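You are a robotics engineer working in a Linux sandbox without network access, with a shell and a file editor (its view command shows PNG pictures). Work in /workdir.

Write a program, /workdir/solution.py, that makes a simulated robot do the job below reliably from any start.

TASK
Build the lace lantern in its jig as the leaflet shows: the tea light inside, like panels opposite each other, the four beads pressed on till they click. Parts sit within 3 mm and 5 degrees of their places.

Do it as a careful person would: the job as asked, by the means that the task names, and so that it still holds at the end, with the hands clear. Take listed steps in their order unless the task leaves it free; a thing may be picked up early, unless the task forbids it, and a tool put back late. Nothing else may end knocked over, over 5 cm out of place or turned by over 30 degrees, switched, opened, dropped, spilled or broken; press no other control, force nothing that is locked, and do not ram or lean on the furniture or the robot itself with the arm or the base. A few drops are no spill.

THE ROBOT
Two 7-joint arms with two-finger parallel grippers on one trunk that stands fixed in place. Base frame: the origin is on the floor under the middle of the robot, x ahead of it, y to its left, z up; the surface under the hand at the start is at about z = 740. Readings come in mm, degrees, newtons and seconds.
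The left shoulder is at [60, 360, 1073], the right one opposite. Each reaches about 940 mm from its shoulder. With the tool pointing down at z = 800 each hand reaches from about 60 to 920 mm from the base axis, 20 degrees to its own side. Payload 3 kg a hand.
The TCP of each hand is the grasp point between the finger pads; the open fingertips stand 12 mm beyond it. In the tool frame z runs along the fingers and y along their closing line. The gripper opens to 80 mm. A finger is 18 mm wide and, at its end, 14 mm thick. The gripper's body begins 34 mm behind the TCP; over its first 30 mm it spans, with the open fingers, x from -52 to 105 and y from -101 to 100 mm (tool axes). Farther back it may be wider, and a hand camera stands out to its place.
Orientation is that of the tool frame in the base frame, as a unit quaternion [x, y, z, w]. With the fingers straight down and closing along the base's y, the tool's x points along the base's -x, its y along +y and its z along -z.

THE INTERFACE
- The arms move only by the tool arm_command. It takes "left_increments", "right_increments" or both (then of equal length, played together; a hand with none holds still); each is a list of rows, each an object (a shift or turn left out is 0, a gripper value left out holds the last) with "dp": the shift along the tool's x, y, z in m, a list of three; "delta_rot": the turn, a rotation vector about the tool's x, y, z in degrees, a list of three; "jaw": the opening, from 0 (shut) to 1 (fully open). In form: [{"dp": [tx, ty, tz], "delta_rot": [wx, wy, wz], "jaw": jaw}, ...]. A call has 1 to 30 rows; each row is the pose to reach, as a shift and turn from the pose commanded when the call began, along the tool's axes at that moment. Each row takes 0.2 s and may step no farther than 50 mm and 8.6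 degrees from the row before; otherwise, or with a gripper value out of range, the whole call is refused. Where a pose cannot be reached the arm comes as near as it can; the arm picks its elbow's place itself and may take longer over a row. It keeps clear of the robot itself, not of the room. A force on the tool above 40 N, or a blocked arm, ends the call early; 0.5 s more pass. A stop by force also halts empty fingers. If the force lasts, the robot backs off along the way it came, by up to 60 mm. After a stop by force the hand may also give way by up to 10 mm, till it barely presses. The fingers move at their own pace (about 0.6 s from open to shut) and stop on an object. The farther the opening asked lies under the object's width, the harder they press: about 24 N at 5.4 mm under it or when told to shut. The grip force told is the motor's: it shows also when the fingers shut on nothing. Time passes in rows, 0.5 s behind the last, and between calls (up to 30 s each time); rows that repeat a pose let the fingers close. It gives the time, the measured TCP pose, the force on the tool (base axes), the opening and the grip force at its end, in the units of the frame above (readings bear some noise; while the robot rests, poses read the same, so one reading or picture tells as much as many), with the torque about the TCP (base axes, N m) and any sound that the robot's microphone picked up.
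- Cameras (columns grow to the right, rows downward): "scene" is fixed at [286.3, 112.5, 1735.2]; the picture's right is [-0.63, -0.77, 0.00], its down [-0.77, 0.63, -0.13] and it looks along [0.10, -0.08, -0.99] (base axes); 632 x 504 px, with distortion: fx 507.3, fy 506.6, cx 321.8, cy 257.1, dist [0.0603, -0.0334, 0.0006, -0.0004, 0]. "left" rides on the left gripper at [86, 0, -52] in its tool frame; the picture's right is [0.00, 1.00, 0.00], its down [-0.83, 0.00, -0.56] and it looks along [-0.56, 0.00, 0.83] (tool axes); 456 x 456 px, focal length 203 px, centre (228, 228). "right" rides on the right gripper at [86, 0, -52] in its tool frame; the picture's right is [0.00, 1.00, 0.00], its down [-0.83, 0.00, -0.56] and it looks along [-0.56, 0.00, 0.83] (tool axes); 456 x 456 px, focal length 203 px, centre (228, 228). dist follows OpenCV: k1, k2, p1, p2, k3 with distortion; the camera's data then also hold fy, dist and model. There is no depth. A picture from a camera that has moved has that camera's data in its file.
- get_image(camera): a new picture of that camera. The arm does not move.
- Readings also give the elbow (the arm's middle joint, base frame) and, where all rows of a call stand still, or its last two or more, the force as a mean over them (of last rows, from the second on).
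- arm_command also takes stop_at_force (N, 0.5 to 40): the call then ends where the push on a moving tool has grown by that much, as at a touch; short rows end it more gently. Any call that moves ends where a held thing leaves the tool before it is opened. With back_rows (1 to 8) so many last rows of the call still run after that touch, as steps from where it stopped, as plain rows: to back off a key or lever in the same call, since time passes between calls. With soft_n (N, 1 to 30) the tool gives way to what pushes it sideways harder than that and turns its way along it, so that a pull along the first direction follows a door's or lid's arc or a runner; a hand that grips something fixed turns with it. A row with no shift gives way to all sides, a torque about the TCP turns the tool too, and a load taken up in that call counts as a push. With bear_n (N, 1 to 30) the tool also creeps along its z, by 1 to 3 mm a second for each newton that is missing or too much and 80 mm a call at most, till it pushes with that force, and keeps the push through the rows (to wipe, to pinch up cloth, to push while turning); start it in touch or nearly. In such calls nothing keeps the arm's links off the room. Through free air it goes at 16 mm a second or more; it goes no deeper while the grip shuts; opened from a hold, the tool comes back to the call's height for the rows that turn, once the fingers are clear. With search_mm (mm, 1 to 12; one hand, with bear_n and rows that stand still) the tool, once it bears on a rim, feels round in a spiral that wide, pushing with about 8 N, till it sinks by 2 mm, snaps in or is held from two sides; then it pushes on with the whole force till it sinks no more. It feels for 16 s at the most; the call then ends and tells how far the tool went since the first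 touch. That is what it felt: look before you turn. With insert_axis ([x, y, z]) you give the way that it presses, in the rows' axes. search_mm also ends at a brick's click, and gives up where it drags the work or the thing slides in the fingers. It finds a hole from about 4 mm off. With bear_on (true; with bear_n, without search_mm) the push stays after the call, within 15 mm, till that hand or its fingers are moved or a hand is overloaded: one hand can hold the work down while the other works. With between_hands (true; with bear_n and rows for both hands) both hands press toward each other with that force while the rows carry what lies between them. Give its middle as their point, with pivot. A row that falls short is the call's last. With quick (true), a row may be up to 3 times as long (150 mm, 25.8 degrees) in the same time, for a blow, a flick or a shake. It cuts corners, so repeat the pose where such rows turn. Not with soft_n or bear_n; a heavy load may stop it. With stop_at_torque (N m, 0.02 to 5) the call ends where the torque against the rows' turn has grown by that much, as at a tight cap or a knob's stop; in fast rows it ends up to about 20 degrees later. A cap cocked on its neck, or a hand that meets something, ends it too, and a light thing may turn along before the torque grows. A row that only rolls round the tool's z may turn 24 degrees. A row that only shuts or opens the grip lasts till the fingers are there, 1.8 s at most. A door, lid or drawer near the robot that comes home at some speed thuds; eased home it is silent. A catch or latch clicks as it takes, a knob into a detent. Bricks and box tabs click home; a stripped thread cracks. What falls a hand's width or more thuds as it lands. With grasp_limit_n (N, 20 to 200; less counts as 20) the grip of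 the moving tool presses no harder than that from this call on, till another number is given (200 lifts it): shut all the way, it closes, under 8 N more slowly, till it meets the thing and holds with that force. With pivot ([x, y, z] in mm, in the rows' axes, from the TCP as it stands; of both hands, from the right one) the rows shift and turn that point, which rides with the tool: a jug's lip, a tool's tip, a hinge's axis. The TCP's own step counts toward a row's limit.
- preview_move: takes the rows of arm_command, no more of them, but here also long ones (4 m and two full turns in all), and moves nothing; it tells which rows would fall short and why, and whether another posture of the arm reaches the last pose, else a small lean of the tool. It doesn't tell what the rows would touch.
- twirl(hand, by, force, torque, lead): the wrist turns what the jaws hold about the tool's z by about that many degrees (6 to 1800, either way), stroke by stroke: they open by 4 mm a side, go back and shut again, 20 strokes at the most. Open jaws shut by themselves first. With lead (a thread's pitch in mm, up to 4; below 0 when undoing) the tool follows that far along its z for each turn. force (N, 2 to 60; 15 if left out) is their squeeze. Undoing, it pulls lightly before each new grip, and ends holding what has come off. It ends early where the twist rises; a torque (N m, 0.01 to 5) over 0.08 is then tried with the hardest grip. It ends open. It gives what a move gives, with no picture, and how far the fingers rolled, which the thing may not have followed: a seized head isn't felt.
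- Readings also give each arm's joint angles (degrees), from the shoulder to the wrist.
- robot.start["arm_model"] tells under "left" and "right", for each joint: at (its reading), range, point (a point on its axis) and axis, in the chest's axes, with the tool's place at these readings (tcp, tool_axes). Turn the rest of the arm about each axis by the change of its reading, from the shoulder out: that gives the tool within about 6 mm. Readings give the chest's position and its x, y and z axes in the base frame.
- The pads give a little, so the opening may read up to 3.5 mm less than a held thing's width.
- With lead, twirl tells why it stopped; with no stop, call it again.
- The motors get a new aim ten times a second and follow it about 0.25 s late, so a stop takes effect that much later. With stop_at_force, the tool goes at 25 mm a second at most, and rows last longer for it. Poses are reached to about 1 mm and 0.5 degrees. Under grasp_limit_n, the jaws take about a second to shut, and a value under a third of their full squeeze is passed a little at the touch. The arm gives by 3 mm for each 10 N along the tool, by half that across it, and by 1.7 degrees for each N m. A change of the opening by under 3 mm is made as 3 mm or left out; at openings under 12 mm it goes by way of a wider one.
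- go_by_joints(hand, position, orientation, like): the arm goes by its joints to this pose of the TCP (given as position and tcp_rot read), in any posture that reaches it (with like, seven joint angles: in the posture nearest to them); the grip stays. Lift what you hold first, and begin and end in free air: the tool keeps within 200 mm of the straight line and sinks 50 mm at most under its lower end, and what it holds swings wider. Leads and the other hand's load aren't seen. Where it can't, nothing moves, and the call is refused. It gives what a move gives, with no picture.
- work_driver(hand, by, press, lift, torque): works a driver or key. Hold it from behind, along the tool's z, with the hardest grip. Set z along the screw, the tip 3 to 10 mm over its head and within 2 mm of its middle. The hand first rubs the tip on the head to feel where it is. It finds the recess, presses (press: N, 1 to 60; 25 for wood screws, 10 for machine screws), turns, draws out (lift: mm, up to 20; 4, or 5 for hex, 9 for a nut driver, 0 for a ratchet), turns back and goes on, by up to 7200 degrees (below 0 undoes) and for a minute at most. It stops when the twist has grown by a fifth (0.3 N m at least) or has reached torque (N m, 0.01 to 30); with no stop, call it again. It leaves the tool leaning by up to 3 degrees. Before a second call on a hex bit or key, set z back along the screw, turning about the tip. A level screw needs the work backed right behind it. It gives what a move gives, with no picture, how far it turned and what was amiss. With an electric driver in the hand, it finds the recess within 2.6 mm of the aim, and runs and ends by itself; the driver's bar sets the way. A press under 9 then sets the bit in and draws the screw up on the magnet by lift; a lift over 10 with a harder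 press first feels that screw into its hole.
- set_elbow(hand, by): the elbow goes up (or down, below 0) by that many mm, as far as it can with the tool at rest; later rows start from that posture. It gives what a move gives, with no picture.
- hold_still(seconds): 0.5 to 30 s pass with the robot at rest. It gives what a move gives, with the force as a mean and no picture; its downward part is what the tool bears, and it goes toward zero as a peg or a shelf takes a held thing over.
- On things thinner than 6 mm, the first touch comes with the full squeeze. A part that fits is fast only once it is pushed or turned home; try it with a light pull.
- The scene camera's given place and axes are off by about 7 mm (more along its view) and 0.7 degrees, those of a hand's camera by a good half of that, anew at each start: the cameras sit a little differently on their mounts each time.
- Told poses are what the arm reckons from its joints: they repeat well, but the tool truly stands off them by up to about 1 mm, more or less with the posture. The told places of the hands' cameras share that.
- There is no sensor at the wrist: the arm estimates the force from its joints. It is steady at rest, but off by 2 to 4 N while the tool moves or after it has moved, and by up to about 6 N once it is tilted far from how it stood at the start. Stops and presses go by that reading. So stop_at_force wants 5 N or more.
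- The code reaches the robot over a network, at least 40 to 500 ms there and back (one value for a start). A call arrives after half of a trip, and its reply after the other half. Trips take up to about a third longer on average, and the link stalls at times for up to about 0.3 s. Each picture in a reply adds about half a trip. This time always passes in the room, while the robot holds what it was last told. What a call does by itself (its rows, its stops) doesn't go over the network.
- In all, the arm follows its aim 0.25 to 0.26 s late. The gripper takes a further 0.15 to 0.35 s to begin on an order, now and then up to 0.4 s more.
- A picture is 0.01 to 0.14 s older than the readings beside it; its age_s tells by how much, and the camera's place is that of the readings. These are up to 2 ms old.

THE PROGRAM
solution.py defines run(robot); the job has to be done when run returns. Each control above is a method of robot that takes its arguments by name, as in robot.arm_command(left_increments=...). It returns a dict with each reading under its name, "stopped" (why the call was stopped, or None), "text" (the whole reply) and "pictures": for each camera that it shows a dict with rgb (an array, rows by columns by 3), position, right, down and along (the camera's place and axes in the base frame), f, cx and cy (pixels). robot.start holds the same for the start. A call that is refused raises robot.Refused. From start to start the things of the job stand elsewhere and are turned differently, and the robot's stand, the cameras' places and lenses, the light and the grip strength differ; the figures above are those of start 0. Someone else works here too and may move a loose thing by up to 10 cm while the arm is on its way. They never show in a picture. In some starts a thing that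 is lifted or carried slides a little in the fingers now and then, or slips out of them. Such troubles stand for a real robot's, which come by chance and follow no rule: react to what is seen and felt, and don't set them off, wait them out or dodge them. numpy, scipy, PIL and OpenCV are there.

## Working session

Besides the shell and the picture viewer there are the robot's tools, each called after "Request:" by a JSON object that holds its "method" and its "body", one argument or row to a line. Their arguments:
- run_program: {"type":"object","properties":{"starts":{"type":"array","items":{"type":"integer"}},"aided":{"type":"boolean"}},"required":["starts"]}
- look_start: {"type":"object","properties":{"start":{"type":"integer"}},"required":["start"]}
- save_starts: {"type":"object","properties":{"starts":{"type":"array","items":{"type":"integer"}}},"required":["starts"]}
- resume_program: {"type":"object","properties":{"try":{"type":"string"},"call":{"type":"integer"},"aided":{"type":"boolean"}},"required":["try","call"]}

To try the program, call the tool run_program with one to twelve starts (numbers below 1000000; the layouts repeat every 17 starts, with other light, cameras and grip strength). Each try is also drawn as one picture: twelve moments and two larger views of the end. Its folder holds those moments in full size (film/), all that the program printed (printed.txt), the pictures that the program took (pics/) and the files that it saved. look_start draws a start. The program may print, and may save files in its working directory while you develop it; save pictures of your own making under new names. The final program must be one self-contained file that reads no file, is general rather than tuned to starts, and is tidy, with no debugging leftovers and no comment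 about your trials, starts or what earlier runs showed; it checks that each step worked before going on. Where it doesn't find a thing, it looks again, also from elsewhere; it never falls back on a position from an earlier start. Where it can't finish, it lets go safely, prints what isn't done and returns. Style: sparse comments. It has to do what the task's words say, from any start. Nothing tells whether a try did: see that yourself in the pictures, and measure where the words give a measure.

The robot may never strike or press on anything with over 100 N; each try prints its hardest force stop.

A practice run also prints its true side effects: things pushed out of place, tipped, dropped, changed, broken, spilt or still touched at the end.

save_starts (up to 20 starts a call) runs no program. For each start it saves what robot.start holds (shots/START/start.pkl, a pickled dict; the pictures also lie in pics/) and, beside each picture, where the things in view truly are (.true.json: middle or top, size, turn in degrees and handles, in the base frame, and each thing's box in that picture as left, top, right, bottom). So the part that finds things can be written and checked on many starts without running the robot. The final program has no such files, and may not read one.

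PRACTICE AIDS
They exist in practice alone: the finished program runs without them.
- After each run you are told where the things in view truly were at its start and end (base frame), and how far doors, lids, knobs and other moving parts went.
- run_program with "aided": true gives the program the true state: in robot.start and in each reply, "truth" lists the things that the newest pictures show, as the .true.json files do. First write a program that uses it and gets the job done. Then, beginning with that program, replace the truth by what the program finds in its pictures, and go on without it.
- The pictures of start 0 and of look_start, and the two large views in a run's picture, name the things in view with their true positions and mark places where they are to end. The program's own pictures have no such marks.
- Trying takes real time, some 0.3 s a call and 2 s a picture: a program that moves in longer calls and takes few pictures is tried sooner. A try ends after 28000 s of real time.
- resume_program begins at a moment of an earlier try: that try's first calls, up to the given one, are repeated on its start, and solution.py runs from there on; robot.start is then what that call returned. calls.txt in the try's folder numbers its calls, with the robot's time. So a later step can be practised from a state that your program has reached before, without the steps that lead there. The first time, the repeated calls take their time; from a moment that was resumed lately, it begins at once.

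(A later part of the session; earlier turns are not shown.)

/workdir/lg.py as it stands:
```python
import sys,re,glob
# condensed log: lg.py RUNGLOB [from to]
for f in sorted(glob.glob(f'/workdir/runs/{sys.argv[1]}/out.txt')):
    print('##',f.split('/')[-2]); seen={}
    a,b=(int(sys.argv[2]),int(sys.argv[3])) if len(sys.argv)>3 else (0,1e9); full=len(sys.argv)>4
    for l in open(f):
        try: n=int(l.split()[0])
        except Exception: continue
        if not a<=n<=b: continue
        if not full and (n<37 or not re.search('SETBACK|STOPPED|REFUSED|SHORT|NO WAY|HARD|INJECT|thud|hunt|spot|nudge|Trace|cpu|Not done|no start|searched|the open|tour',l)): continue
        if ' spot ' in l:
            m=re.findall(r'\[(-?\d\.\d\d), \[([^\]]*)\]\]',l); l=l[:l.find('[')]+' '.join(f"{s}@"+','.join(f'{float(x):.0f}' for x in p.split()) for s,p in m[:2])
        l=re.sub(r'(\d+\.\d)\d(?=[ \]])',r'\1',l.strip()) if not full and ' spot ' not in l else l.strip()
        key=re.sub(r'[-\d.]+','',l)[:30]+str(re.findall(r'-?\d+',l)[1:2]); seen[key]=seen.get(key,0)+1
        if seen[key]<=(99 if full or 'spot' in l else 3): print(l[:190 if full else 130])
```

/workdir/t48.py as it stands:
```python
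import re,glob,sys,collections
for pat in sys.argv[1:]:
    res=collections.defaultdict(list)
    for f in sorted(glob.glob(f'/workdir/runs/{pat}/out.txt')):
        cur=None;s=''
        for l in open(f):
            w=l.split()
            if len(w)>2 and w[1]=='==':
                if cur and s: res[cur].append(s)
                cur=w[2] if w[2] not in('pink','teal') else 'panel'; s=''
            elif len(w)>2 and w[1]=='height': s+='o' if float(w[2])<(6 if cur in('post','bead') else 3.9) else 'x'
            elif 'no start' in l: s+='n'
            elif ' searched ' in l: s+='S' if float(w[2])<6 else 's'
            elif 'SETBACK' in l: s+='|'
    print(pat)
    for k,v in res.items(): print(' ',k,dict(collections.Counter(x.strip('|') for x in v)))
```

Request:
{"method": "run_program", "body": {
  "starts": [155,156,157,158,159,160,161,162,163,164]
}}

```text
start 155: the program ran to its end; ended at 915 s after 598 calls; force stops 0; side effects: none; picture: runs/040_start155/film.png
truly, at the start (base frame, mm): lantern post middle [664.0, 165.0, 813.0], turned -90.0 degrees; lantern post middle [664.0, 225.0, 813.0], turned -90.0 degrees; lantern post middle [604.0, 165.0, 813.0], turned -90.0 degrees; lantern post middle [604.0, 225.0, 813.0], turned -90.0 degrees; pink lace panel middle [679.0, -125.0, 796.0], turned -90.0 degrees; pink lace panel middle [575.0, -125.0, 796.0], turned -90.0 degrees; teal lace panel middle [627.0, -125.0, 796.0], turned -90.0 degrees; teal lace panel middle [523.0, -125.0, 796.0], turned -90.0 degrees; battery tea light middle [475.0, 132.0, 767.0], turned 69.0 degrees; lantern top frame middle [494.0, 265.0, 760.0], turned -90.0 degrees; lantern roof middle [475.0, -251.0, 771.0], turned -33.0 degrees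; pearl end bead middle [689.0, 11.0, 757.0], turned 169.0 degrees; pearl end bead middle [439.0, -179.0, 757.0], turned 117.0 degrees; pearl end bead middle [520.0, -44.0, 757.0], turned 76.0 degrees; pearl end bead middle [422.0, -70.0, 757.0], turned -9.0 degrees; lantern base middle [604.0, 35.0, 757.0], turned -90.0 degrees
truly, at the end (base frame, mm): lantern post middle [562.0, 78.0, 817.0], turned -90.0 degrees; lantern post middle [562.0, -6.0, 817.0], turned -89.0 degrees; lantern post middle [646.0, 77.0, 817.0], turned -91.0 degrees; lantern post middle [646.0, -7.0, 817.0], turned -91.0 degrees; pink lace panel middle [646.0, 35.0, 814.0], turned -90.0 degrees; pink lace panel middle [562.0, 35.0, 814.0], turned -90.0 degrees; teal lace panel middle [604.0, 77.0, 814.0], turned 180.0 degrees; teal lace panel middle [604.0, -7.0, 814.0], turned 180.0 degrees; lantern top frame middle [604.0, 36.0, 868.0], turned -91.0 degrees; lantern roof middle [603.0, 36.0, 888.0], turned 0.0 degrees; pearl end bead middle [562.0, -6.0, 881.0], turned 49.0 degrees; pearl end bead middle [562.0, 78.0, 881.0], turned 146.0 degrees; pearl end bead middle [646.0, -7.0, 882.0], turned -30.0 degrees; pearl end bead middle [646.0, 77.0, 881.0], turned 19.0 degrees
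The lantern is built.

start 156: the program ran to its end; ended at 868 s after 563 calls; force stops 0; side effects: none; picture: runs/040_start156/film.png
truly, at the start (base frame, mm): lantern post middle [614.0, 165.0, 813.0], turned -90.0 degrees; lantern post middle [614.0, 225.0, 813.0], turned -90.0 degrees; lantern post middle [554.0, 165.0, 813.0], turned -90.0 degrees; lantern post middle [554.0, 225.0, 813.0], turned -90.0 degrees; pink lace panel middle [629.0, -125.0, 796.0], turned -90.0 degrees; pink lace panel middle [525.0, -125.0, 796.0], turned -90.0 degrees; teal lace panel middle [577.0, -125.0, 796.0], turned -90.0 degrees; teal lace panel middle [473.0, -125.0, 796.0], turned -90.0 degrees; battery tea light middle [504.0, 133.0, 767.0], turned -172.0 degrees; lantern top frame middle [444.0, 265.0, 760.0], turned -90.0 degrees; lantern roof middle [547.0, -261.0, 771.0], turned -19.0 degrees; pearl end bead middle [368.0, -171.0, 757.0], turned 5.0 degrees; pearl end bead middle [444.0, -37.0, 757.0], turned 99.0 degrees; pearl end bead middle [355.0, -28.0, 749.0], turned 117.0 degrees; pearl end bead middle [397.0, -288.0, 757.0], turned 147.0 degrees; lantern base middle [554.0, 35.0, 757.0], turned -90.0 degrees
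truly, at the end (base frame, mm): lantern post middle [512.0, 77.0, 817.0], turned -91.0 degrees; lantern post middle [512.0, -7.0, 817.0], turned -90.0 degrees; lantern post middle [596.0, 77.0, 817.0], turned -88.0 degrees; lantern post middle [596.0, -6.0, 817.0], turned -90.0 degrees; pink lace panel middle [595.0, 36.0, 814.0], turned -90.0 degrees; pink lace panel middle [512.0, 35.0, 814.0], turned -90.0 degrees; teal lace panel middle [554.0, 77.0, 814.0], turned -180.0 degrees; teal lace panel middle [554.0, -6.0, 814.0], turned 180.0 degrees; lantern top frame middle [554.0, 36.0, 868.0], turned 180.0 degrees; lantern roof middle [554.0, 37.0, 888.0], turned 0.0 degrees; pearl end bead middle [512.0, -7.0, 881.0], turned 67.0 degrees; pearl end bead middle [596.0, -6.0, 882.0], turned 114.0 degrees; pearl end bead middle [512.0, 77.0, 881.0], turned -154.0 degrees; pearl end bead middle [596.0, 77.0, 881.0], turned -137.0 degrees
The lantern is built.

start 157: the program ran to its end; ended at 1163 s after 623 calls; force stops 0; side effects: none; picture: runs/040_start157/film.png
truly, at the start (base frame, mm): lantern post middle [564.0, 165.0, 813.0], turned -90.0 degrees; lantern post middle [564.0, 225.0, 813.0], turned -90.0 degrees; lantern post middle [504.0, 165.0, 813.0], turned -90.0 degrees; lantern post middle [504.0, 225.0, 813.0], turned -90.0 degrees; pink lace panel middle [579.0, -125.0, 796.0], turned -90.0 degrees; pink lace panel middle [475.0, -125.0, 796.0], turned -90.0 degrees; teal lace panel middle [527.0, -125.0, 796.0], turned -90.0 degrees; teal lace panel middle [423.0, -125.0, 796.0], turned -90.0 degrees; battery tea light middle [409.0, 159.0, 767.0], turned 53.0 degrees; lantern top frame middle [394.0, 265.0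, 760.0], turned -90.0 degrees; lantern roof middle [548.0, -258.0, 771.0], turned 179.0 degrees; pearl end bead middle [595.0, -31.0, 757.0], turned 68.0 degrees; pearl end bead middle [339.0, -138.0, 757.0], turned 75.0 degrees; pearl end bead middle [430.0, -60.0, 757.0], turned -12.0 degrees; pearl end bead middle [500.0, -93.0, 757.0], turned -66.0 degrees; lantern base middle [504.0, 35.0, 757.0], turned -90.0 degrees
truly, at the end (base frame, mm): lantern post middle [463.0, 78.0, 817.0], turned -90.0 degrees; lantern post middle [547.0, -6.0, 817.0], turned -91.0 degrees; lantern post middle [547.0, 78.0, 817.0], turned -90.0 degrees; lantern post middle [463.0, -6.0, 817.0], turned -90.0 degrees; pink lace panel middle [547.0, 36.0, 814.0], turned -90.0 degrees; pink lace panel middle [463.0, 36.0, 814.0], turned -90.0 degrees; teal lace panel middle [505.0, 77.0, 814.0], turned -180.0 degrees; teal lace panel middle [505.0, -6.0, 814.0], turned 180.0 degrees; lantern top frame middle [505.0, 35.0, 868.0], turned -180.0 degrees; lantern roof middle [504.0, 35.0, 888.0], turned 180.0 degrees; pearl end bead middle [547.0, -7.0, 882.0], turned 126.0 degrees; pearl end bead middle [547.0, 78.0, 881.0], turned 119.0 degrees; pearl end bead middle [463.0, -6.0, 881.0], turned 19.0 degrees; pearl end bead middle [463.0, 78.0, 882.0], turned -64.0 degrees
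The lantern is built.

start 158: the program ran to its end; ended at 1161 s after 678 calls; force stops 0; side effects: none; picture: runs/040_start158/film.png
truly, at the start (base frame, mm): lantern post middle [514.0, 65.0, 813.0], turned -90.0 degrees; lantern post middle [514.0, 125.0, 813.0], turned -90.0 degrees; lantern post middle [454.0, 65.0, 813.0], turned -90.0 degrees; lantern post middle [454.0, 125.0, 813.0], turned -90.0 degrees; pink lace panel middle [529.0, -225.0, 796.0], turned -90.0 degrees; pink lace panel middle [425.0, -225.0, 796.0], turned -90.0 degrees; teal lace panel middle [477.0, -225.0, 796.0], turned -90.0 degrees; teal lace panel middle [373.0, -225.0, 796.0], turned -90.0 degrees; battery tea light middle [357.0, -45.0, 767.0], turned 95.0 degrees; lantern top frame middle [344.0, 165.0, 760.0], turned -90.0 degrees; lantern roof middle [415.0, -379.0, 771.0], turned 125.0 degrees; pearl end bead middle [519.0, -302.0, 757.0], turned -176.0 degrees; pearl end bead middle [553.0, 81.0, 757.0], turned 87.0 degrees; pearl end bead middle [443.0, -150.0, 757.0], turned 104.0 degrees; pearl end bead middle [328.0, -273.0, 757.0], turned -130.0 degrees; lantern leaflet middle [727.0, -47.0, 873.0], turned -84.0 degrees
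truly, at the end (base frame, mm): lantern post middle [412.0, -23.0, 817.0], turned -90.0 degrees; lantern post middle [496.0, -106.0, 817.0], turned -90.0 degrees; lantern post middle [496.0, -22.0, 817.0], turned -90.0 degrees; lantern post middle [413.0, -107.0, 817.0], turned -90.0 degrees; pink lace panel middle [412.0, -65.0, 814.0], turned -90.0 degrees; teal lace panel middle [455.0, -22.0, 814.0], turned -180.0 degrees; teal lace panel middle [455.0, -107.0, 814.0], turned -180.0 degrees; lantern top frame middle [454.0, -64.0, 868.0], turned -90.0 degrees; lantern roof middle [454.0, -64.0, 888.0], turned -180.0 degrees; pearl end bead middle [496.0, -106.0, 882.0], turned -146.0 degrees; pearl end bead middle [413.0, -107.0, 881.0], turned -6.0 degrees; pearl end bead middle [496.0, -22.0, 882.0], turned -106.0 degrees; pearl end bead middle [412.0, -23.0, 881.0], turned -82.0 degrees
The lantern is built.

start 159: the program ran to its end; ended at 1268 s after 655 calls; force stops 0; side effects: none; picture: runs/040_start159/film.png
truly, at the start (base frame, mm): lantern post middle [614.0, 165.0, 813.0], turned -90.0 degrees; lantern post middle [614.0, 225.0, 813.0], turned -90.0 degrees; lantern post middle [554.0, 165.0, 813.0], turned -90.0 degrees; lantern post middle [554.0, 225.0, 813.0], turned -90.0 degrees; pink lace panel middle [629.0, -125.0, 796.0], turned -90.0 degrees; pink lace panel middle [525.0, -125.0, 796.0], turned -90.0 degrees; teal lace panel middle [577.0, -125.0, 796.0], turned -90.0 degrees; teal lace panel middle [473.0, -125.0, 796.0], turned -90.0 degrees; battery tea light middle [437.0, 146.0, 767.0], turned 132.0 degrees; lantern top frame middle [444.0, 265.0, 760.0], turned -90.0 degrees; lantern roof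 middle [480.0, -261.0, 771.0], turned 14.0 degrees; pearl end bead middle [635.0, -225.0, 757.0], turned 4.0 degrees; pearl end bead middle [719.0, 92.0, 748.0], turned 59.0 degrees; pearl end bead middle [355.0, 2.0, 749.0], turned -99.0 degrees; pearl end bead middle [542.0, -54.0, 757.0], turned 178.0 degrees; lantern base middle [554.0, 35.0, 757.0], turned -90.0 degrees
truly, at the end (base frame, mm): lantern post middle [513.0, 77.0, 817.0], turned -91.0 degrees; lantern post middle [512.0, -6.0, 817.0], turned -90.0 degrees; lantern post middle [596.0, 77.0, 817.0], turned -89.0 degrees; lantern post middle [596.0, -7.0, 817.0], turned -90.0 degrees; pink lace panel middle [597.0, 35.0, 814.0], turned -89.0 degrees; pink lace panel middle [513.0, 35.0, 814.0], turned -90.0 degrees; teal lace panel middle [555.0, 77.0, 814.0], turned 180.0 degrees; teal lace panel middle [555.0, -7.0, 814.0], turned -180.0 degrees; lantern top frame middle [554.0, 35.0, 868.0], turned -180.0 degrees; lantern roof middle [554.0, 35.0, 888.0], turned 90.0 degrees; pearl end bead middle [596.0, -7.0, 881.0], turned 33.0 degrees; pearl end bead middle [596.0, 77.0, 881.0], turned 24.0 degrees; pearl end bead middle [513.0, 77.0, 882.0], turned 170.0 degrees; pearl end bead middle [512.0, -6.0, 881.0], turned -152.0 degrees
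The lantern is built.

start 160: the program ran to its end; ended at 906 s after 550 calls; force stops 0; side effects: none; picture: runs/040_start160/film.png
truly, at the start (base frame, mm): lantern post middle [514.0, 115.0, 813.0], turned -90.0 degrees; lantern post middle [514.0, 175.0, 813.0], turned -90.0 degrees; lantern post middle [454.0, 115.0, 813.0], turned -90.0 degrees; lantern post middle [454.0, 175.0, 813.0], turned -90.0 degrees; pink lace panel middle [529.0, -175.0, 796.0], turned -90.0 degrees; pink lace panel middle [425.0, -175.0, 796.0], turned -90.0 degrees; teal lace panel middle [477.0, -175.0, 796.0], turned -90.0 degrees; teal lace panel middle [373.0, -175.0, 796.0], turned -90.0 degrees; battery tea light middle [358.0, 91.0, 767.0], turned -41.0 degrees; lantern top frame middle [344.0, 215.0, 760.0], turned -90.0 degrees; lantern roof middle [482.0, -297.0, 771.0], turned -85.0 degrees; pearl end bead middle [265.0, -71.0, 757.0], turned -86.0 degrees; pearl end bead middle [279.0, 10.0, 757.0], turned -95.0 degrees; pearl end bead middle [290.0, 67.0, 757.0], turned -32.0 degrees; pearl end bead middle [552.0, -257.0, 757.0], turned 21.0 degrees; lantern leaflet middle [721.0, -20.0, 873.0], turned -81.0 degrees
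truly, at the end (base frame, mm): lantern post middle [413.0, 28.0, 817.0], turned -89.0 degrees; lantern post middle [413.0, -56.0, 817.0], turned -90.0 degrees; lantern post middle [496.0, 28.0, 817.0], turned -90.0 degrees; lantern post middle [497.0, -56.0, 817.0], turned -90.0 degrees; pink lace panel middle [497.0, -15.0, 814.0], turned -89.0 degrees; pink lace panel middle [412.0, -15.0, 814.0], turned -89.0 degrees; teal lace panel middle [455.0, 28.0, 814.0], turned 180.0 degrees; teal lace panel middle [455.0, -57.0, 814.0], turned -179.0 degrees; lantern top frame middle [454.0, -15.0, 868.0], turned -90.0 degrees; lantern roof middle [454.0, -14.0, 888.0], turned -90.0 degrees; pearl end bead middle [496.0, 28.0, 881.0], turned -68.0 degrees; pearl end bead middle [413.0, -56.0, 881.0], turned -112.0 degrees; pearl end bead middle [413.0, 28.0, 881.0], turned -48.0 degrees; pearl end bead middle [497.0, -56.0, 881.0], turned 51.0 degrees
The lantern is built.

start 161: the program ran to its end; ended at 1072 s after 584 calls; force stops 0; side effects: none; picture: runs/040_start161/film.png
truly, at the start (base frame, mm): lantern post middle [514.0, 165.0, 813.0], turned -90.0 degrees; lantern post middle [514.0, 225.0, 813.0], turned -90.0 degrees; lantern post middle [454.0, 165.0, 813.0], turned -90.0 degrees; lantern post middle [454.0, 225.0, 813.0], turned -90.0 degrees; pink lace panel middle [529.0, -125.0, 796.0], turned -90.0 degrees; pink lace panel middle [425.0, -125.0, 796.0], turned -90.0 degrees; teal lace panel middle [477.0, -125.0, 796.0], turned -90.0 degrees; teal lace panel middle [373.0, -125.0, 796.0], turned -90.0 degrees; battery tea light middle [373.0, 143.0, 767.0], turned 22.0 degrees; lantern top frame middle [344.0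, 265.0, 760.0], turned -90.0 degrees; lantern roof middle [467.0, -266.0, 771.0], turned -103.0 degrees; pearl end bead middle [303.0, -260.0, 757.0], turned -154.0 degrees; pearl end bead middle [309.0, 91.0, 757.0], turned -148.0 degrees; pearl end bead middle [379.0, -59.0, 757.0], turned 133.0 degrees; lantern leaflet middle [740.0, 21.0, 873.0], turned -81.0 degrees; lantern base middle [454.0, 35.0, 757.0], turned -90.0 degrees
truly, at the end (base frame, mm): lantern post middle [412.0, 77.0, 817.0], turned -89.0 degrees; lantern post middle [413.0, -7.0, 817.0], turned -90.0 degrees; lantern post middle [497.0, 77.0, 817.0], turned -90.0 degrees; lantern post middle [497.0, -7.0, 817.0], turned -90.0 degrees; pink lace panel middle [497.0, 35.0, 814.0], turned -90.0 degrees; pink lace panel middle [413.0, 36.0, 814.0], turned -89.0 degrees; teal lace panel middle [454.0, 77.0, 814.0], turned 0.0 degrees; teal lace panel middle [455.0, -7.0, 814.0], turned -180.0 degrees; lantern top frame middle [455.0, 35.0, 868.0], turned -90.0 degrees; lantern roof middle [455.0, 35.0, 888.0], turned -90.0 degrees; pearl end bead middle [412.0, 77.0, 882.0], turned -108.0 degrees; pearl end bead middle [497.0, -7.0, 882.0], turned -177.0 degrees; pearl end bead middle [497.0, 77.0, 881.0], turned -148.0 degrees; pearl end bead middle [413.0, -7.0, 881.0], turned 14.0 degrees
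The lantern is built.

start 162: the program ran to its end; ended at 794 s after 539 calls; force stops 0; side effects: none; picture: runs/040_start162/film.png
truly, at the start (base frame, mm): lantern post middle [514.0, 115.0, 813.0], turned -90.0 degrees; lantern post middle [514.0, 175.0, 813.0], turned -90.0 degrees; lantern post middle [454.0, 115.0, 813.0], turned -90.0 degrees; lantern post middle [454.0, 175.0, 813.0], turned -90.0 degrees; pink lace panel middle [529.0, -175.0, 796.0], turned -90.0 degrees; pink lace panel middle [425.0, -175.0, 796.0], turned -90.0 degrees; teal lace panel middle [477.0, -175.0, 796.0], turned -90.0 degrees; teal lace panel middle [373.0, -175.0, 796.0], turned -90.0 degrees; battery tea light middle [347.0, -21.0, 767.0], turned 158.0 degrees; lantern top frame middle [344.0, 215.0, 760.0], turned -90.0 degrees; lantern roof middle [356.0, -327.0, 771.0], turned -4.0 degrees; pearl end bead middle [275.0, -255.0, 757.0], turned 133.0 degrees; pearl end bead middle [336.0, -188.0, 757.0], turned 90.0 degrees; pearl end bead middle [282.0, 59.0, 757.0], turned 165.0 degrees; pearl end bead middle [557.0, -129.0, 757.0], turned -96.0 degrees; lantern leaflet middle [730.0, 6.0, 873.0], turned -96.0 degrees
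truly, at the end (base frame, mm): lantern post middle [413.0, 28.0, 817.0], turned -90.0 degrees; lantern post middle [413.0, -56.0, 817.0], turned -89.0 degrees; lantern post middle [497.0, 28.0, 817.0], turned -90.0 degrees; lantern post middle [497.0, -56.0, 817.0], turned -90.0 degrees; pink lace panel middle [412.0, -14.0, 814.0], turned -90.0 degrees; teal lace panel middle [455.0, 28.0, 814.0], turned -180.0 degrees; teal lace panel middle [455.0, -56.0, 814.0], turned -179.0 degrees; lantern top frame middle [454.0, -14.0, 868.0], turned -89.0 degrees; lantern roof middle [455.0, -14.0, 888.0], turned 90.0 degrees; pearl end bead middle [413.0, 28.0, 881.0], turned 133.0 degrees; pearl end bead middle [497.0, 28.0, 881.0], turned 165.0 degrees; pearl end bead middle [413.0, -56.0, 881.0], turned 150.0 degrees; pearl end bead middle [497.0, -56.0, 881.0], turned -6.0 degrees
The lantern is built.

start 163: the program ran to its end; ended at 1004 s after 630 calls; force stops 0; side effects: none; picture: runs/040_start163/film.png
truly, at the start (base frame, mm): lantern post middle [514.0, 115.0, 813.0], turned -90.0 degrees; lantern post middle [514.0, 175.0, 813.0], turned -90.0 degrees; lantern post middle [454.0, 115.0, 813.0], turned -90.0 degrees; lantern post middle [454.0, 175.0, 813.0], turned -90.0 degrees; pink lace panel middle [529.0, -175.0, 796.0], turned -90.0 degrees; pink lace panel middle [425.0, -175.0, 796.0], turned -90.0 degrees; teal lace panel middle [477.0, -175.0, 796.0], turned -90.0 degrees; teal lace panel middle [373.0, -175.0, 796.0], turned -90.0 degrees; battery tea light middle [346.0, 48.0, 767.0], turned 132.0 degrees; lantern top frame middle [344.0, 215.0, 760.0], turned -90.0 degrees; lantern roof middle [372.0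, -345.0, 771.0], turned 55.0 degrees; pearl end bead middle [562.0, 156.0, 757.0], turned -93.0 degrees; pearl end bead middle [580.0, -190.0, 748.0], turned 99.0 degrees; pearl end bead middle [523.0, -288.0, 757.0], turned 70.0 degrees; pearl end bead middle [366.0, -236.0, 757.0], turned 6.0 degrees; lantern leaflet middle [730.0, -108.0, 873.0], turned -99.0 degrees
truly, at the end (base frame, mm): lantern post middle [413.0, -56.0, 817.0], turned -91.0 degrees; lantern post middle [497.0, 28.0, 817.0], turned -180.0 degrees; lantern post middle [497.0, -57.0, 817.0], turned -90.0 degrees; lantern post middle [413.0, 28.0, 817.0], turned -90.0 degrees; pink lace panel middle [413.0, -15.0, 814.0], turned -90.0 degrees; teal lace panel middle [455.0, 27.0, 814.0], turned -180.0 degrees; teal lace panel middle [455.0, -57.0, 814.0], turned 180.0 degrees; lantern top frame middle [455.0, -15.0, 868.0], turned -90.0 degrees; lantern roof middle [455.0, -14.0, 888.0], turned -179.0 degrees; pearl end bead middle [413.0, -56.0, 881.0], turned -158.0 degrees; pearl end bead middle [497.0, 28.0, 881.0], turned 167.0 degrees; pearl end bead middle [497.0, -57.0, 881.0], turned 115.0 degrees; pearl end bead middle [413.0, 28.0, 881.0], turned 21.0 degrees
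The lantern is built.

start 164: the program ran to its end; ended at 1015 s after 553 calls; force stops 0; side effects: none; picture: runs/040_start164/film.png
truly, at the start (base frame, mm): lantern post middle [614.0, 115.0, 813.0], turned -90.0 degrees; lantern post middle [614.0, 175.0, 813.0], turned -90.0 degrees; lantern post middle [554.0, 115.0, 813.0], turned -90.0 degrees; lantern post middle [554.0, 175.0, 813.0], turned -90.0 degrees; pink lace panel middle [629.0, -175.0, 796.0], turned -90.0 degrees; pink lace panel middle [525.0, -175.0, 796.0], turned -90.0 degrees; teal lace panel middle [577.0, -175.0, 796.0], turned -90.0 degrees; teal lace panel middle [473.0, -175.0, 796.0], turned -90.0 degrees; battery tea light middle [424.0, 21.0, 767.0], turned 54.0 degrees; lantern top frame middle [444.0, 215.0, 760.0], turned -90.0 degrees; lantern roof middle [530.0, -334.0, 771.0], turned -71.0 degrees; pearl end bead middle [517.0, 136.0, 757.0], turned 162.0 degrees; pearl end bead middle [366.0, 84.0, 757.0], turned 169.0 degrees; pearl end bead middle [389.0, -179.0, 757.0], turned -153.0 degrees; pearl end bead middle [661.0, -233.0, 757.0], turned 122.0 degrees; lantern base middle [554.0, -15.0, 757.0], turned -90.0 degrees
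truly, at the end (base frame, mm): lantern post middle [512.0, -56.0, 817.0], turned -90.0 degrees; lantern post middle [596.0, 27.0, 817.0], turned 180.0 degrees; lantern post middle [596.0, -56.0, 817.0], turned -90.0 degrees; lantern post middle [512.0, 28.0, 817.0], turned -90.0 degrees; pink lace panel middle [597.0, -15.0, 814.0], turned -90.0 degrees; pink lace panel middle [512.0, -15.0, 814.0], turned -91.0 degrees; teal lace panel middle [554.0, 28.0, 814.0], turned 180.0 degrees; teal lace panel middle [554.0, -57.0, 814.0], turned -180.0 degrees; lantern top frame middle [554.0, -14.0, 868.0], turned -90.0 degrees; lantern roof middle [554.0, -14.0, 888.0], turned 0.0 degrees; pearl end bead middle [512.0, 28.0, 881.0], turned 102.0 degrees; pearl end bead middle [596.0, 27.0, 881.0], turned 169.0 degrees; pearl end bead middle [512.0, -56.0, 881.0], turned -137.0 degrees; pearl end bead middle [596.0, -56.0, 881.0], turned 122.0 degrees
The lantern is built.
```

```bash
cd /workdir && python3 lg.py '040_start*' | grep -v 'NO WAY\|spot\|the open' | cut -c1-150 | head -90; python3 t48.py '040_*'
```

```text
## 040_start155
489 SETBACK bead it is no longer where it was
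493 hunt bead [-181.5 -104.7 -8.3]
598 cpu 102.5 269.06
## 040_start156
523 SETBACK roof it is no longer where it was
526 hunt roof [ 63.8 -237.6 -18. ] [ -17.5 -350.3 -26. ] [ -6.9 -295.9 5.7]
563 cpu 101.9 281.46
## 040_start157
126 STOPPED left stopped in row 3 (left hand): it sank and bears again, or is held from two sides; the commanded pose is now th [ 
126 searched 0.1 [ 0.5 0.2 0.1 0.4 0.1 -0.0]
229 STOPPED left stopped in row 3 (left hand): it sank and bears again, or is held from two sides; the commanded pose is now th [-
229 searched 0.2 [ 0.1 -0.5 0.2 -0.2 0. 0.1]
539 nudge bead [ -3.7 -127.8 -8.1] right 40.0 [ 23.2 -151.8 -2.9 -127.2 127.2 0. ] [ 23.2 -124.8 -2.9] [ -3.7 -107.8 -8.1]
623 cpu 108.7 280.42
## 040_start158
521 HEARD [heard: thud]
521 STOPPED right stopped (right hand): the held thing left the tool; the commanded pose is now the measured one [-122.9 -68.1 136
521 SETBACK bead it slipped out of the fingers
526 hunt bead [-87.3 15. -18. ] [-122.9 -68.1 0. ] [-126.4 -207.8 -8.2]
538 nudge bead [-100.6 23.2 -9.9] left 0.0 [-103.7 -10.5 -0.8 0. 165. -0. ] [-103.7 66.4 -0.8] [-100.6 93.2 -9.9]
678 cpu 119.4 269.91
## 040_start159
502 searched 8.4 [-0.4 -2.7 8.4 -0.1 -0.3 -1.1]
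655 cpu 117.1 276.73
## 040_start160
400 searched 0.4 [ 3.9 -1.8 0.4 0.1 0.0 -0.8]
550 cpu 102.9 281.62
## 040_start161
156 STOPPED left stopped in row 3 (left hand): it sank and bears again, or is held from two sides; the commanded pose is now th [4
156 searched -0.0 [ 0.7 -0.7 -0.0 0.4 0.2 -0.0]
454 searched 8.5 [ 0.7 1.7 8.5 -0.1 0.2 -1.3 ]
479 SETBACK bead it is no longer where it was
483 hunt bead [ -24.0 -229.6 -18. ] [41.4 -6.5 49.0] [ -19.7 -138.0 -0.8] [ -6.0 -159.6 -8.2]
584 cpu 112.8 275.75
## 040_start162
387 searched 8.3 [-0.1 -3.1 8.3 -0.1 -0.1 -0.7]
539 cpu 106.6 279.48
## 040_start163
61 SETBACK tea light it is no longer where it was
66 hunt tea light [-166.4 87.3 -18. ] [-107.8 63.1 1.3 ]
200 searched -1.0 [ 2.2 1.7 -1.0 0.5 0.4 -0.3]
630 cpu 118.7 272.74
## 040_start164
152 searched -1.3 [-1.7 -1.1 -1.3 -0. -0.4 -1.1]
218 STOPPED left stopped in row 3 (left hand): it sank and bears again, or is held from two sides; the commanded pose is now th [-
218 searched -0.3 [ 0.3 0.3 -0.3 0.2 0.4 -0.0]
553 cpu 97.3 274.68
040_*
  tea {'o': 10}
  post {'o': 34, 'xS': 6}
  panel {'o': 40}
  frame {'o': 10}
  bead {'o': 36, 'xso': 3, 'xS': 1}
  roof {'o': 10}
```

Request:
{"method": "run_program", "body": {
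  "starts": [165,166,167,168,169,170,171,172,173,174]
}}

```text
start 165: the program ran to its end; ended at 877 s after 556 calls; force stops 0; side effects: none; picture: runs/041_start165/film.png
truly, at the start (base frame, mm): lantern post middle [564.0, 215.0, 813.0], turned -90.0 degrees; lantern post middle [564.0, 275.0, 813.0], turned -90.0 degrees; lantern post middle [504.0, 215.0, 813.0], turned -90.0 degrees; lantern post middle [504.0, 275.0, 813.0], turned -90.0 degrees; pink lace panel middle [579.0, -75.0, 796.0], turned -90.0 degrees; pink lace panel middle [475.0, -75.0, 796.0], turned -90.0 degrees; teal lace panel middle [527.0, -75.0, 796.0], turned -90.0 degrees; teal lace panel middle [423.0, -75.0, 796.0], turned -90.0 degrees; battery tea light middle [399.0, 151.0, 767.0], turned 136.0 degrees; lantern top frame middle [394.0, 315.0, 760.0], turned -90.0 degrees; lantern roof middle [454.0, -188.0, 771.0], turned -105.0 degrees; pearl end bead middle [586.0, -167.0, 757.0], turned -93.0 degrees; pearl end bead middle [418.0, -7.0, 757.0], turned 17.0 degrees; pearl end bead middle [305.0, 195.0, 749.0], turned 154.0 degrees; pearl end bead middle [331.0, 109.0, 757.0], turned -40.0 degrees; lantern leaflet middle [784.0, 107.0, 873.0], turned -81.0 degrees
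truly, at the end (base frame, mm): lantern post middle [462.0, 127.0, 817.0], turned -89.0 degrees; lantern post middle [547.0, 44.0, 817.0], turned -179.0 degrees; lantern post middle [546.0, 128.0, 817.0], turned -90.0 degrees; lantern post middle [462.0, 43.0, 817.0], turned -90.0 degrees; pink lace panel middle [547.0, 86.0, 814.0], turned -90.0 degrees; pink lace panel middle [462.0, 85.0, 814.0], turned -90.0 degrees; teal lace panel middle [505.0, 128.0, 814.0], turned 0.0 degrees; teal lace panel middle [505.0, 43.0, 814.0], turned 180.0 degrees; lantern top frame middle [504.0, 86.0, 868.0], turned -179.0 degrees; lantern roof middle [504.0, 86.0, 888.0], turned -90.0 degrees; pearl end bead middle [547.0, 44.0, 881.0], turned -67.0 degrees; pearl end bead middle [546.0, 128.0, 881.0], turned 18.0 degrees; pearl end bead middle [463.0, 127.0, 882.0], turned 109.0 degrees; pearl end bead middle [462.0, 43.0, 882.0], turned -66.0 degrees
The lantern is built.

start 166: the program ran to its end; ended at 1132 s after 594 calls; force stops 0; side effects: none; picture: runs/041_start166/film.png
truly, at the start (base frame, mm): lantern post middle [714.0, 115.0, 813.0], turned -90.0 degrees; lantern post middle [714.0, 175.0, 813.0], turned -90.0 degrees; lantern post middle [654.0, 115.0, 813.0], turned -90.0 degrees; lantern post middle [654.0, 175.0, 813.0], turned -90.0 degrees; pink lace panel middle [729.0, -175.0, 796.0], turned -90.0 degrees; pink lace panel middle [625.0, -175.0, 796.0], turned -90.0 degrees; teal lace panel middle [677.0, -175.0, 796.0], turned -90.0 degrees; teal lace panel middle [573.0, -175.0, 796.0], turned -90.0 degrees; battery tea light middle [524.0, 55.0, 767.0], turned -90.0 degrees; lantern top frame middle [544.0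, 215.0, 760.0], turned -90.0 degrees; lantern roof middle [709.0, -306.0, 771.0], turned -96.0 degrees; pearl end bead middle [471.0, -133.0, 757.0], turned 46.0 degrees; pearl end bead middle [756.0, -33.0, 757.0], turned -24.0 degrees; pearl end bead middle [744.0, -86.0, 757.0], turned 43.0 degrees; pearl end bead middle [650.0, -199.0, 757.0], turned 44.0 degrees; lantern base middle [654.0, -15.0, 757.0], turned -90.0 degrees
truly, at the end (base frame, mm): lantern post middle [613.0, 28.0, 817.0], turned -90.0 degrees; lantern post middle [697.0, -57.0, 817.0], turned -90.0 degrees; lantern post middle [697.0, 28.0, 817.0], turned -90.0 degrees; lantern post middle [612.0, -56.0, 817.0], turned -90.0 degrees; pink lace panel middle [613.0, -15.0, 814.0], turned -90.0 degrees; teal lace panel middle [655.0, 28.0, 814.0], turned 180.0 degrees; teal lace panel middle [655.0, -57.0, 814.0], turned -180.0 degrees; lantern top frame middle [654.0, -14.0, 868.0], turned -90.0 degrees; lantern roof middle [655.0, -14.0, 888.0], turned -90.0 degrees; pearl end bead middle [697.0, 28.0, 881.0], turned 61.0 degrees; pearl end bead middle [612.0, -56.0, 881.0], turned 36.0 degrees; pearl end bead middle [697.0, -57.0, 881.0], turned 87.0 degrees; pearl end bead middle [613.0, 28.0, 881.0], turned 134.0 degrees
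The lantern is built.

start 167: the program ran to its end; ended at 881 s after 541 calls; force stops 0; side effects: none; picture: runs/041_start167/film.png
truly, at the start (base frame, mm): lantern post middle [564.0, 115.0, 813.0], turned -90.0 degrees; lantern post middle [564.0, 175.0, 813.0], turned -90.0 degrees; lantern post middle [504.0, 115.0, 813.0], turned -90.0 degrees; lantern post middle [504.0, 175.0, 813.0], turned -90.0 degrees; pink lace panel middle [579.0, -175.0, 796.0], turned -90.0 degrees; pink lace panel middle [475.0, -175.0, 796.0], turned -90.0 degrees; teal lace panel middle [527.0, -175.0, 796.0], turned -90.0 degrees; teal lace panel middle [423.0, -175.0, 796.0], turned -90.0 degrees; battery tea light middle [413.0, 99.0, 767.0], turned -37.0 degrees; lantern top frame middle [394.0, 215.0, 760.0], turned -90.0 degrees; lantern roof middle [517.0, -347.0, 771.0], turned -76.0 degrees; pearl end bead middle [305.0, 196.0, 749.0], turned 17.0 degrees; pearl end bead middle [594.0, -95.0, 757.0], turned 75.0 degrees; pearl end bead middle [347.0, 132.0, 757.0], turned 64.0 degrees; pearl end bead middle [382.0, -135.0, 757.0], turned 143.0 degrees; lantern leaflet middle [791.0, -3.0, 873.0], turned -95.0 degrees
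truly, at the end (base frame, mm): lantern post middle [463.0, 28.0, 817.0], turned -90.0 degrees; lantern post middle [463.0, -56.0, 817.0], turned -91.0 degrees; lantern post middle [547.0, 28.0, 817.0], turned -90.0 degrees; lantern post middle [546.0, -56.0, 817.0], turned -91.0 degrees; pink lace panel middle [546.0, -14.0, 814.0], turned -90.0 degrees; pink lace panel middle [462.0, -14.0, 814.0], turned -90.0 degrees; teal lace panel middle [506.0, 28.0, 814.0], turned -180.0 degrees; teal lace panel middle [505.0, -56.0, 814.0], turned 180.0 degrees; lantern top frame middle [505.0, -14.0, 868.0], turned -90.0 degrees; lantern roof middle [504.0, -15.0, 888.0], turned 0.0 degrees; pearl end bead middle [463.0, 28.0, 882.0], turned -28.0 degrees; pearl end bead middle [546.0, -56.0, 882.0], turned 58.0 degrees; pearl end bead middle [547.0, 28.0, 881.0], turned 48.0 degrees; pearl end bead middle [463.0, -56.0, 881.0], turned -144.0 degrees
The lantern is built.

start 168: the program ran to its end; ended at 1240 s after 686 calls; force stops 0; side effects: none; picture: runs/041_start168/film.png
truly, at the start (base frame, mm): lantern post middle [564.0, 215.0, 813.0], turned -90.0 degrees; lantern post middle [564.0, 275.0, 813.0], turned -90.0 degrees; lantern post middle [504.0, 215.0, 813.0], turned -90.0 degrees; lantern post middle [504.0, 275.0, 813.0], turned -90.0 degrees; pink lace panel middle [579.0, -75.0, 796.0], turned -90.0 degrees; pink lace panel middle [475.0, -75.0, 796.0], turned -90.0 degrees; teal lace panel middle [527.0, -75.0, 796.0], turned -90.0 degrees; teal lace panel middle [423.0, -75.0, 796.0], turned -90.0 degrees; battery tea light middle [372.0, 97.0, 767.0], turned 110.0 degrees; lantern top frame middle [394.0,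 315.0, 760.0], turned -90.0 degrees; lantern roof middle [405.0, -233.0, 771.0], turned -159.0 degrees; pearl end bead middle [498.0, -37.0, 757.0], turned 87.0 degrees; pearl end bead middle [666.0, -40.0, 748.0], turned 88.0 degrees; pearl end bead middle [587.0, 84.0, 757.0], turned -30.0 degrees; pearl end bead middle [668.0, 41.0, 748.0], turned -92.0 degrees; lantern base middle [504.0, 85.0, 757.0], turned -90.0 degrees
truly, at the end (base frame, mm): lantern post middle [463.0, 127.0, 817.0], turned -90.0 degrees; lantern post middle [463.0, 43.0, 817.0], turned -88.0 degrees; lantern post middle [547.0, 127.0, 817.0], turned -90.0 degrees; lantern post middle [547.0, 43.0, 817.0], turned -89.0 degrees; pink lace panel middle [463.0, 84.0, 814.0], turned -90.0 degrees; teal lace panel middle [505.0, 127.0, 814.0], turned 0.0 degrees; teal lace panel middle [504.0, 43.0, 814.0], turned 180.0 degrees; lantern top frame middle [505.0, 85.0, 868.0], turned -180.0 degrees; lantern roof middle [504.0, 85.0, 888.0], turned -90.0 degrees; pearl end bead middle [463.0, 127.0, 881.0], turned 81.0 degrees; pearl end bead middle [547.0, 43.0, 881.0], turned 6.0 degrees; pearl end bead middle [547.0, 127.0, 881.0], turned -45.0 degrees; pearl end bead middle [463.0, 43.0, 881.0], turned 41.0 degrees
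The lantern is built.

start 169: the program ran to its end; ended at 823 s after 548 calls; force stops 0; side effects: none; picture: runs/041_start169/film.png
truly, at the start (base frame, mm): lantern post middle [564.0, 165.0, 813.0], turned -90.0 degrees; lantern post middle [564.0, 225.0, 813.0], turned -90.0 degrees; lantern post middle [504.0, 165.0, 813.0], turned -90.0 degrees; lantern post middle [504.0, 225.0, 813.0], turned -90.0 degrees; pink lace panel middle [579.0, -125.0, 796.0], turned -90.0 degrees; pink lace panel middle [475.0, -125.0, 796.0], turned -90.0 degrees; teal lace panel middle [527.0, -125.0, 796.0], turned -90.0 degrees; teal lace panel middle [423.0, -125.0, 796.0], turned -90.0 degrees; battery tea light middle [374.0, 105.0, 767.0], turned -90.0 degrees; lantern top frame middle [394.0, 265.0, 760.0], turned -90.0 degrees; lantern roof middle [415.0, -305.0, 771.0], turned -24.0 degrees; pearl end bead middle [501.0, -75.0, 757.0], turned 113.0 degrees; pearl end bead middle [577.0, -192.0, 757.0], turned 40.0 degrees; pearl end bead middle [322.0, 28.0, 757.0], turned 75.0 degrees; pearl end bead middle [332.0, -48.0, 757.0], turned -179.0 degrees; lantern leaflet middle [770.0, 9.0, 873.0], turned -81.0 degrees
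truly, at the end (base frame, mm): lantern post middle [462.0, 77.0, 817.0], turned -90.0 degrees; lantern post middle [462.0, -7.0, 817.0], turned -90.0 degrees; lantern post middle [546.0, 77.0, 817.0], turned -90.0 degrees; lantern post middle [547.0, -7.0, 817.0], turned -90.0 degrees; pink lace panel middle [462.0, 36.0, 814.0], turned -90.0 degrees; teal lace panel middle [505.0, 78.0, 814.0], turned 180.0 degrees; teal lace panel middle [505.0, -6.0, 814.0], turned -180.0 degrees; lantern top frame middle [504.0, 36.0, 868.0], turned 180.0 degrees; lantern roof middle [504.0, 36.0, 888.0], turned 0.0 degrees; pearl end bead middle [462.0, 77.0, 881.0], turned 98.0 degrees; pearl end bead middle [547.0, -7.0, 881.0], turned 70.0 degrees; pearl end bead middle [546.0, 77.0, 881.0], turned 69.0 degrees; pearl end bead middle [462.0, -7.0, 881.0], turned -179.0 degrees
The lantern is built.

start 170: the program ran to its end; ended at 1346 s after 711 calls; force stops 0; side effects: none; picture: runs/041_start170/film.png
truly, at the start (base frame, mm): lantern post middle [564.0, 115.0, 813.0], turned -90.0 degrees; lantern post middle [564.0, 175.0, 813.0], turned -90.0 degrees; lantern post middle [504.0, 115.0, 813.0], turned -90.0 degrees; lantern post middle [504.0, 175.0, 813.0], turned -90.0 degrees; pink lace panel middle [579.0, -175.0, 796.0], turned -90.0 degrees; pink lace panel middle [475.0, -175.0, 796.0], turned -90.0 degrees; teal lace panel middle [527.0, -175.0, 796.0], turned -90.0 degrees; teal lace panel middle [423.0, -175.0, 796.0], turned -90.0 degrees; battery tea light middle [388.0, -24.0, 767.0], turned 102.0 degrees; lantern top frame middle [394.0, 215.0, 760.0], turned -90.0 degrees; lantern roof middle [548.0, -306.0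, 771.0], turned 118.0 degrees; pearl end bead middle [623.0, 61.0, 749.0], turned 47.0 degrees; pearl end bead middle [455.0, 134.0, 757.0], turned -22.0 degrees; pearl end bead middle [342.0, 110.0, 757.0], turned -60.0 degrees; pearl end bead middle [337.0, -244.0, 757.0], turned 175.0 degrees; lantern leaflet middle [781.0, -100.0, 873.0], turned -93.0 degrees
truly, at the end (base frame, mm): lantern post middle [463.0, 26.0, 817.0], turned -90.0 degrees; lantern post middle [463.0, -58.0, 817.0], turned -89.0 degrees; lantern post middle [547.0, 27.0, 817.0], turned -90.0 degrees; lantern post middle [546.0, -57.0, 817.0], turned -91.0 degrees; pink lace panel middle [547.0, -15.0, 814.0], turned -90.0 degrees; pink lace panel middle [463.0, -16.0, 814.0], turned -90.0 degrees; teal lace panel middle [505.0, 27.0, 814.0], turned -180.0 degrees; teal lace panel middle [505.0, -57.0, 814.0], turned 180.0 degrees; lantern top frame middle [504.0, -15.0, 868.0], turned -90.0 degrees; lantern roof middle [503.0, -15.0, 888.0], turned 180.0 degrees; pearl end bead middle [547.0, 27.0, 881.0], turned 107.0 degrees; pearl end bead middle [546.0, -57.0, 882.0], turned -82.0 degrees; pearl end bead middle [463.0, 26.0, 882.0], turned 84.0 degrees; pearl end bead middle [463.0, -58.0, 881.0], turned -139.0 degrees
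The lantern is built.

start 171: the program ran to its end; ended at 921 s after 591 calls; force stops 0; side effects: none; picture: runs/041_start171/film.png
truly, at the start (base frame, mm): lantern post middle [564.0, 115.0, 813.0], turned -90.0 degrees; lantern post middle [564.0, 175.0, 813.0], turned -90.0 degrees; lantern post middle [504.0, 115.0, 813.0], turned -90.0 degrees; lantern post middle [504.0, 175.0, 813.0], turned -90.0 degrees; pink lace panel middle [579.0, -175.0, 796.0], turned -90.0 degrees; pink lace panel middle [475.0, -175.0, 796.0], turned -90.0 degrees; teal lace panel middle [527.0, -175.0, 796.0], turned -90.0 degrees; teal lace panel middle [423.0, -175.0, 796.0], turned -90.0 degrees; battery tea light middle [373.0, 25.0, 767.0], turned 12.0 degrees; lantern top frame middle [394.0, 215.0, 760.0], turned -90.0 degrees; lantern roof middle [463.0, -325.0, 771.0], turned -158.0 degrees; pearl end bead middle [607.0, 37.0, 757.0], turned 30.0 degrees; pearl end bead middle [534.0, -239.0, 757.0], turned 50.0 degrees; pearl end bead middle [305.0, -259.0, 749.0], turned -133.0 degrees; pearl end bead middle [367.0, -78.0, 757.0], turned 111.0 degrees; lantern base middle [504.0, -15.0, 757.0], turned -90.0 degrees
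truly, at the end (base frame, mm): lantern post middle [546.0, 27.0, 817.0], turned -180.0 degrees; lantern post middle [547.0, -57.0, 817.0], turned -90.0 degrees; lantern post middle [462.0, 27.0, 817.0], turned -90.0 degrees; lantern post middle [463.0, -57.0, 817.0], turned -89.0 degrees; pink lace panel middle [547.0, -15.0, 814.0], turned -89.0 degrees; pink lace panel middle [463.0, -15.0, 814.0], turned -89.0 degrees; teal lace panel middle [505.0, 28.0, 814.0], turned 180.0 degrees; teal lace panel middle [505.0, -57.0, 814.0], turned -180.0 degrees; lantern top frame middle [504.0, -15.0, 868.0], turned -90.0 degrees; lantern roof middle [504.0, -15.0, 888.0], turned -90.0 degrees; pearl end bead middle [546.0, 27.0, 881.0], turned -91.0 degrees; pearl end bead middle [547.0, -57.0, 881.0], turned 65.0 degrees; pearl end bead middle [462.0, 27.0, 881.0], turned -87.0 degrees; pearl end bead middle [463.0, -57.0, 881.0], turned 141.0 degrees
The lantern is built.

start 172: the program ran to its end; ended at 955 s after 618 calls; force stops 0; side effects: none; picture: runs/041_start172/film.png
truly, at the start (base frame, mm): lantern post middle [664.0, 165.0, 813.0], turned -90.0 degrees; lantern post middle [664.0, 225.0, 813.0], turned -90.0 degrees; lantern post middle [604.0, 165.0, 813.0], turned -90.0 degrees; lantern post middle [604.0, 225.0, 813.0], turned -90.0 degrees; pink lace panel middle [679.0, -125.0, 796.0], turned -90.0 degrees; pink lace panel middle [575.0, -125.0, 796.0], turned -90.0 degrees; teal lace panel middle [627.0, -125.0, 796.0], turned -90.0 degrees; teal lace panel middle [523.0, -125.0, 796.0], turned -90.0 degrees; battery tea light middle [475.0, 132.0, 767.0], turned 69.0 degrees; lantern top frame middle [494.0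, 265.0, 760.0], turned -90.0 degrees; lantern roof middle [475.0, -251.0, 771.0], turned -33.0 degrees; pearl end bead middle [689.0, 11.0, 757.0], turned 169.0 degrees; pearl end bead middle [439.0, -179.0, 757.0], turned 117.0 degrees; pearl end bead middle [520.0, -44.0, 757.0], turned 76.0 degrees; pearl end bead middle [422.0, -70.0, 757.0], turned -9.0 degrees; lantern base middle [604.0, 35.0, 757.0], turned -90.0 degrees
truly, at the end (base frame, mm): lantern post middle [563.0, 78.0, 817.0], turned -90.0 degrees; lantern post middle [563.0, -7.0, 817.0], turned -90.0 degrees; lantern post middle [647.0, 78.0, 817.0], turned -90.0 degrees; lantern post middle [647.0, -7.0, 817.0], turned -90.0 degrees; pink lace panel middle [647.0, 36.0, 814.0], turned -90.0 degrees; pink lace panel middle [563.0, 35.0, 814.0], turned -90.0 degrees; teal lace panel middle [605.0, 78.0, 814.0], turned -180.0 degrees; teal lace panel middle [605.0, -7.0, 814.0], turned -179.0 degrees; lantern top frame middle [605.0, 36.0, 868.0], turned -89.0 degrees; lantern roof middle [604.0, 35.0, 888.0], turned 0.0 degrees; pearl end bead middle [563.0, -7.0, 881.0], turned 50.0 degrees; pearl end bead middle [563.0, 78.0, 881.0], turned 131.0 degrees; pearl end bead middle [647.0, -7.0, 881.0], turned 31.0 degrees; pearl end bead middle [647.0, 78.0, 881.0], turned 22.0 degrees
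The lantern is built.

start 173: the program ran to its end; ended at 953 s after 562 calls; force stops 0; side effects: none; picture: runs/041_start173/film.png
truly, at the start (base frame, mm): lantern post middle [614.0, 165.0, 813.0], turned -90.0 degrees; lantern post middle [614.0, 225.0, 813.0], turned -90.0 degrees; lantern post middle [554.0, 165.0, 813.0], turned -90.0 degrees; lantern post middle [554.0, 225.0, 813.0], turned -90.0 degrees; pink lace panel middle [629.0, -125.0, 796.0], turned -90.0 degrees; pink lace panel middle [525.0, -125.0, 796.0], turned -90.0 degrees; teal lace panel middle [577.0, -125.0, 796.0], turned -90.0 degrees; teal lace panel middle [473.0, -125.0, 796.0], turned -90.0 degrees; battery tea light middle [504.0, 133.0, 767.0], turned -172.0 degrees; lantern top frame middle [444.0, 265.0, 760.0], turned -90.0 degrees; lantern roof middle [547.0, -261.0, 771.0], turned -19.0 degrees; pearl end bead middle [368.0, -171.0, 757.0], turned 5.0 degrees; pearl end bead middle [444.0, -37.0, 757.0], turned 99.0 degrees; pearl end bead middle [355.0, -28.0, 749.0], turned 117.0 degrees; pearl end bead middle [397.0, -288.0, 757.0], turned 147.0 degrees; lantern base middle [554.0, 35.0, 757.0], turned -90.0 degrees
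truly, at the end (base frame, mm): lantern post middle [513.0, 76.0, 817.0], turned -90.0 degrees; lantern post middle [513.0, -7.0, 817.0], turned -89.0 degrees; lantern post middle [597.0, 77.0, 817.0], turned -90.0 degrees; lantern post middle [597.0, -7.0, 817.0], turned -90.0 degrees; pink lace panel middle [597.0, 35.0, 814.0], turned -90.0 degrees; pink lace panel middle [513.0, 34.0, 814.0], turned -90.0 degrees; teal lace panel middle [556.0, 77.0, 814.0], turned -180.0 degrees; teal lace panel middle [555.0, -7.0, 814.0], turned 0.0 degrees; lantern top frame middle [554.0, 35.0, 868.0], turned -180.0 degrees; lantern roof middle [554.0, 34.0, 888.0], turned 0.0 degrees; pearl end bead middle [513.0, -7.0, 881.0], turned 65.0 degrees; pearl end bead middle [597.0, -7.0, 882.0], turned 174.0 degrees; pearl end bead middle [513.0, 76.0, 882.0], turned -156.0 degrees; pearl end bead middle [597.0, 77.0, 881.0], turned -138.0 degrees
The lantern is built.

start 174: the program ran to its end; ended at 903 s after 613 calls; force stops 0; side effects: none; picture: runs/041_start174/film.png
truly, at the start (base frame, mm): lantern post middle [564.0, 165.0, 813.0], turned -90.0 degrees; lantern post middle [564.0, 225.0, 813.0], turned -90.0 degrees; lantern post middle [504.0, 165.0, 813.0], turned -90.0 degrees; lantern post middle [504.0, 225.0, 813.0], turned -90.0 degrees; pink lace panel middle [579.0, -125.0, 796.0], turned -90.0 degrees; pink lace panel middle [475.0, -125.0, 796.0], turned -90.0 degrees; teal lace panel middle [527.0, -125.0, 796.0], turned -90.0 degrees; teal lace panel middle [423.0, -125.0, 796.0], turned -90.0 degrees; battery tea light middle [409.0, 159.0, 767.0], turned 53.0 degrees; lantern top frame middle [394.0, 265.0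, 760.0], turned -90.0 degrees; lantern roof middle [548.0, -258.0, 771.0], turned 179.0 degrees; pearl end bead middle [595.0, -31.0, 757.0], turned 68.0 degrees; pearl end bead middle [339.0, -138.0, 757.0], turned 75.0 degrees; pearl end bead middle [430.0, -60.0, 757.0], turned -12.0 degrees; pearl end bead middle [500.0, -93.0, 757.0], turned -66.0 degrees; lantern base middle [504.0, 35.0, 757.0], turned -90.0 degrees
truly, at the end (base frame, mm): lantern post middle [462.0, 77.0, 817.0], turned -90.0 degrees; lantern post middle [547.0, -6.0, 817.0], turned -90.0 degrees; lantern post middle [546.0, 78.0, 817.0], turned -91.0 degrees; lantern post middle [463.0, -6.0, 817.0], turned -89.0 degrees; pink lace panel middle [547.0, 36.0, 814.0], turned -89.0 degrees; pink lace panel middle [462.0, 36.0, 814.0], turned -90.0 degrees; teal lace panel middle [504.0, 78.0, 814.0], turned -179.0 degrees; teal lace panel middle [505.0, -6.0, 814.0], turned -180.0 degrees; lantern top frame middle [505.0, 36.0, 868.0], turned -180.0 degrees; lantern roof middle [504.0, 36.0, 888.0], turned -180.0 degrees; pearl end bead middle [547.0, -6.0, 881.0], turned -126.0 degrees; pearl end bead middle [546.0, 78.0, 881.0], turned 104.0 degrees; pearl end bead middle [463.0, -6.0, 881.0], turned 33.0 degrees; pearl end bead middle [462.0, 77.0, 881.0], turned -61.0 degrees
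The lantern is built.
```

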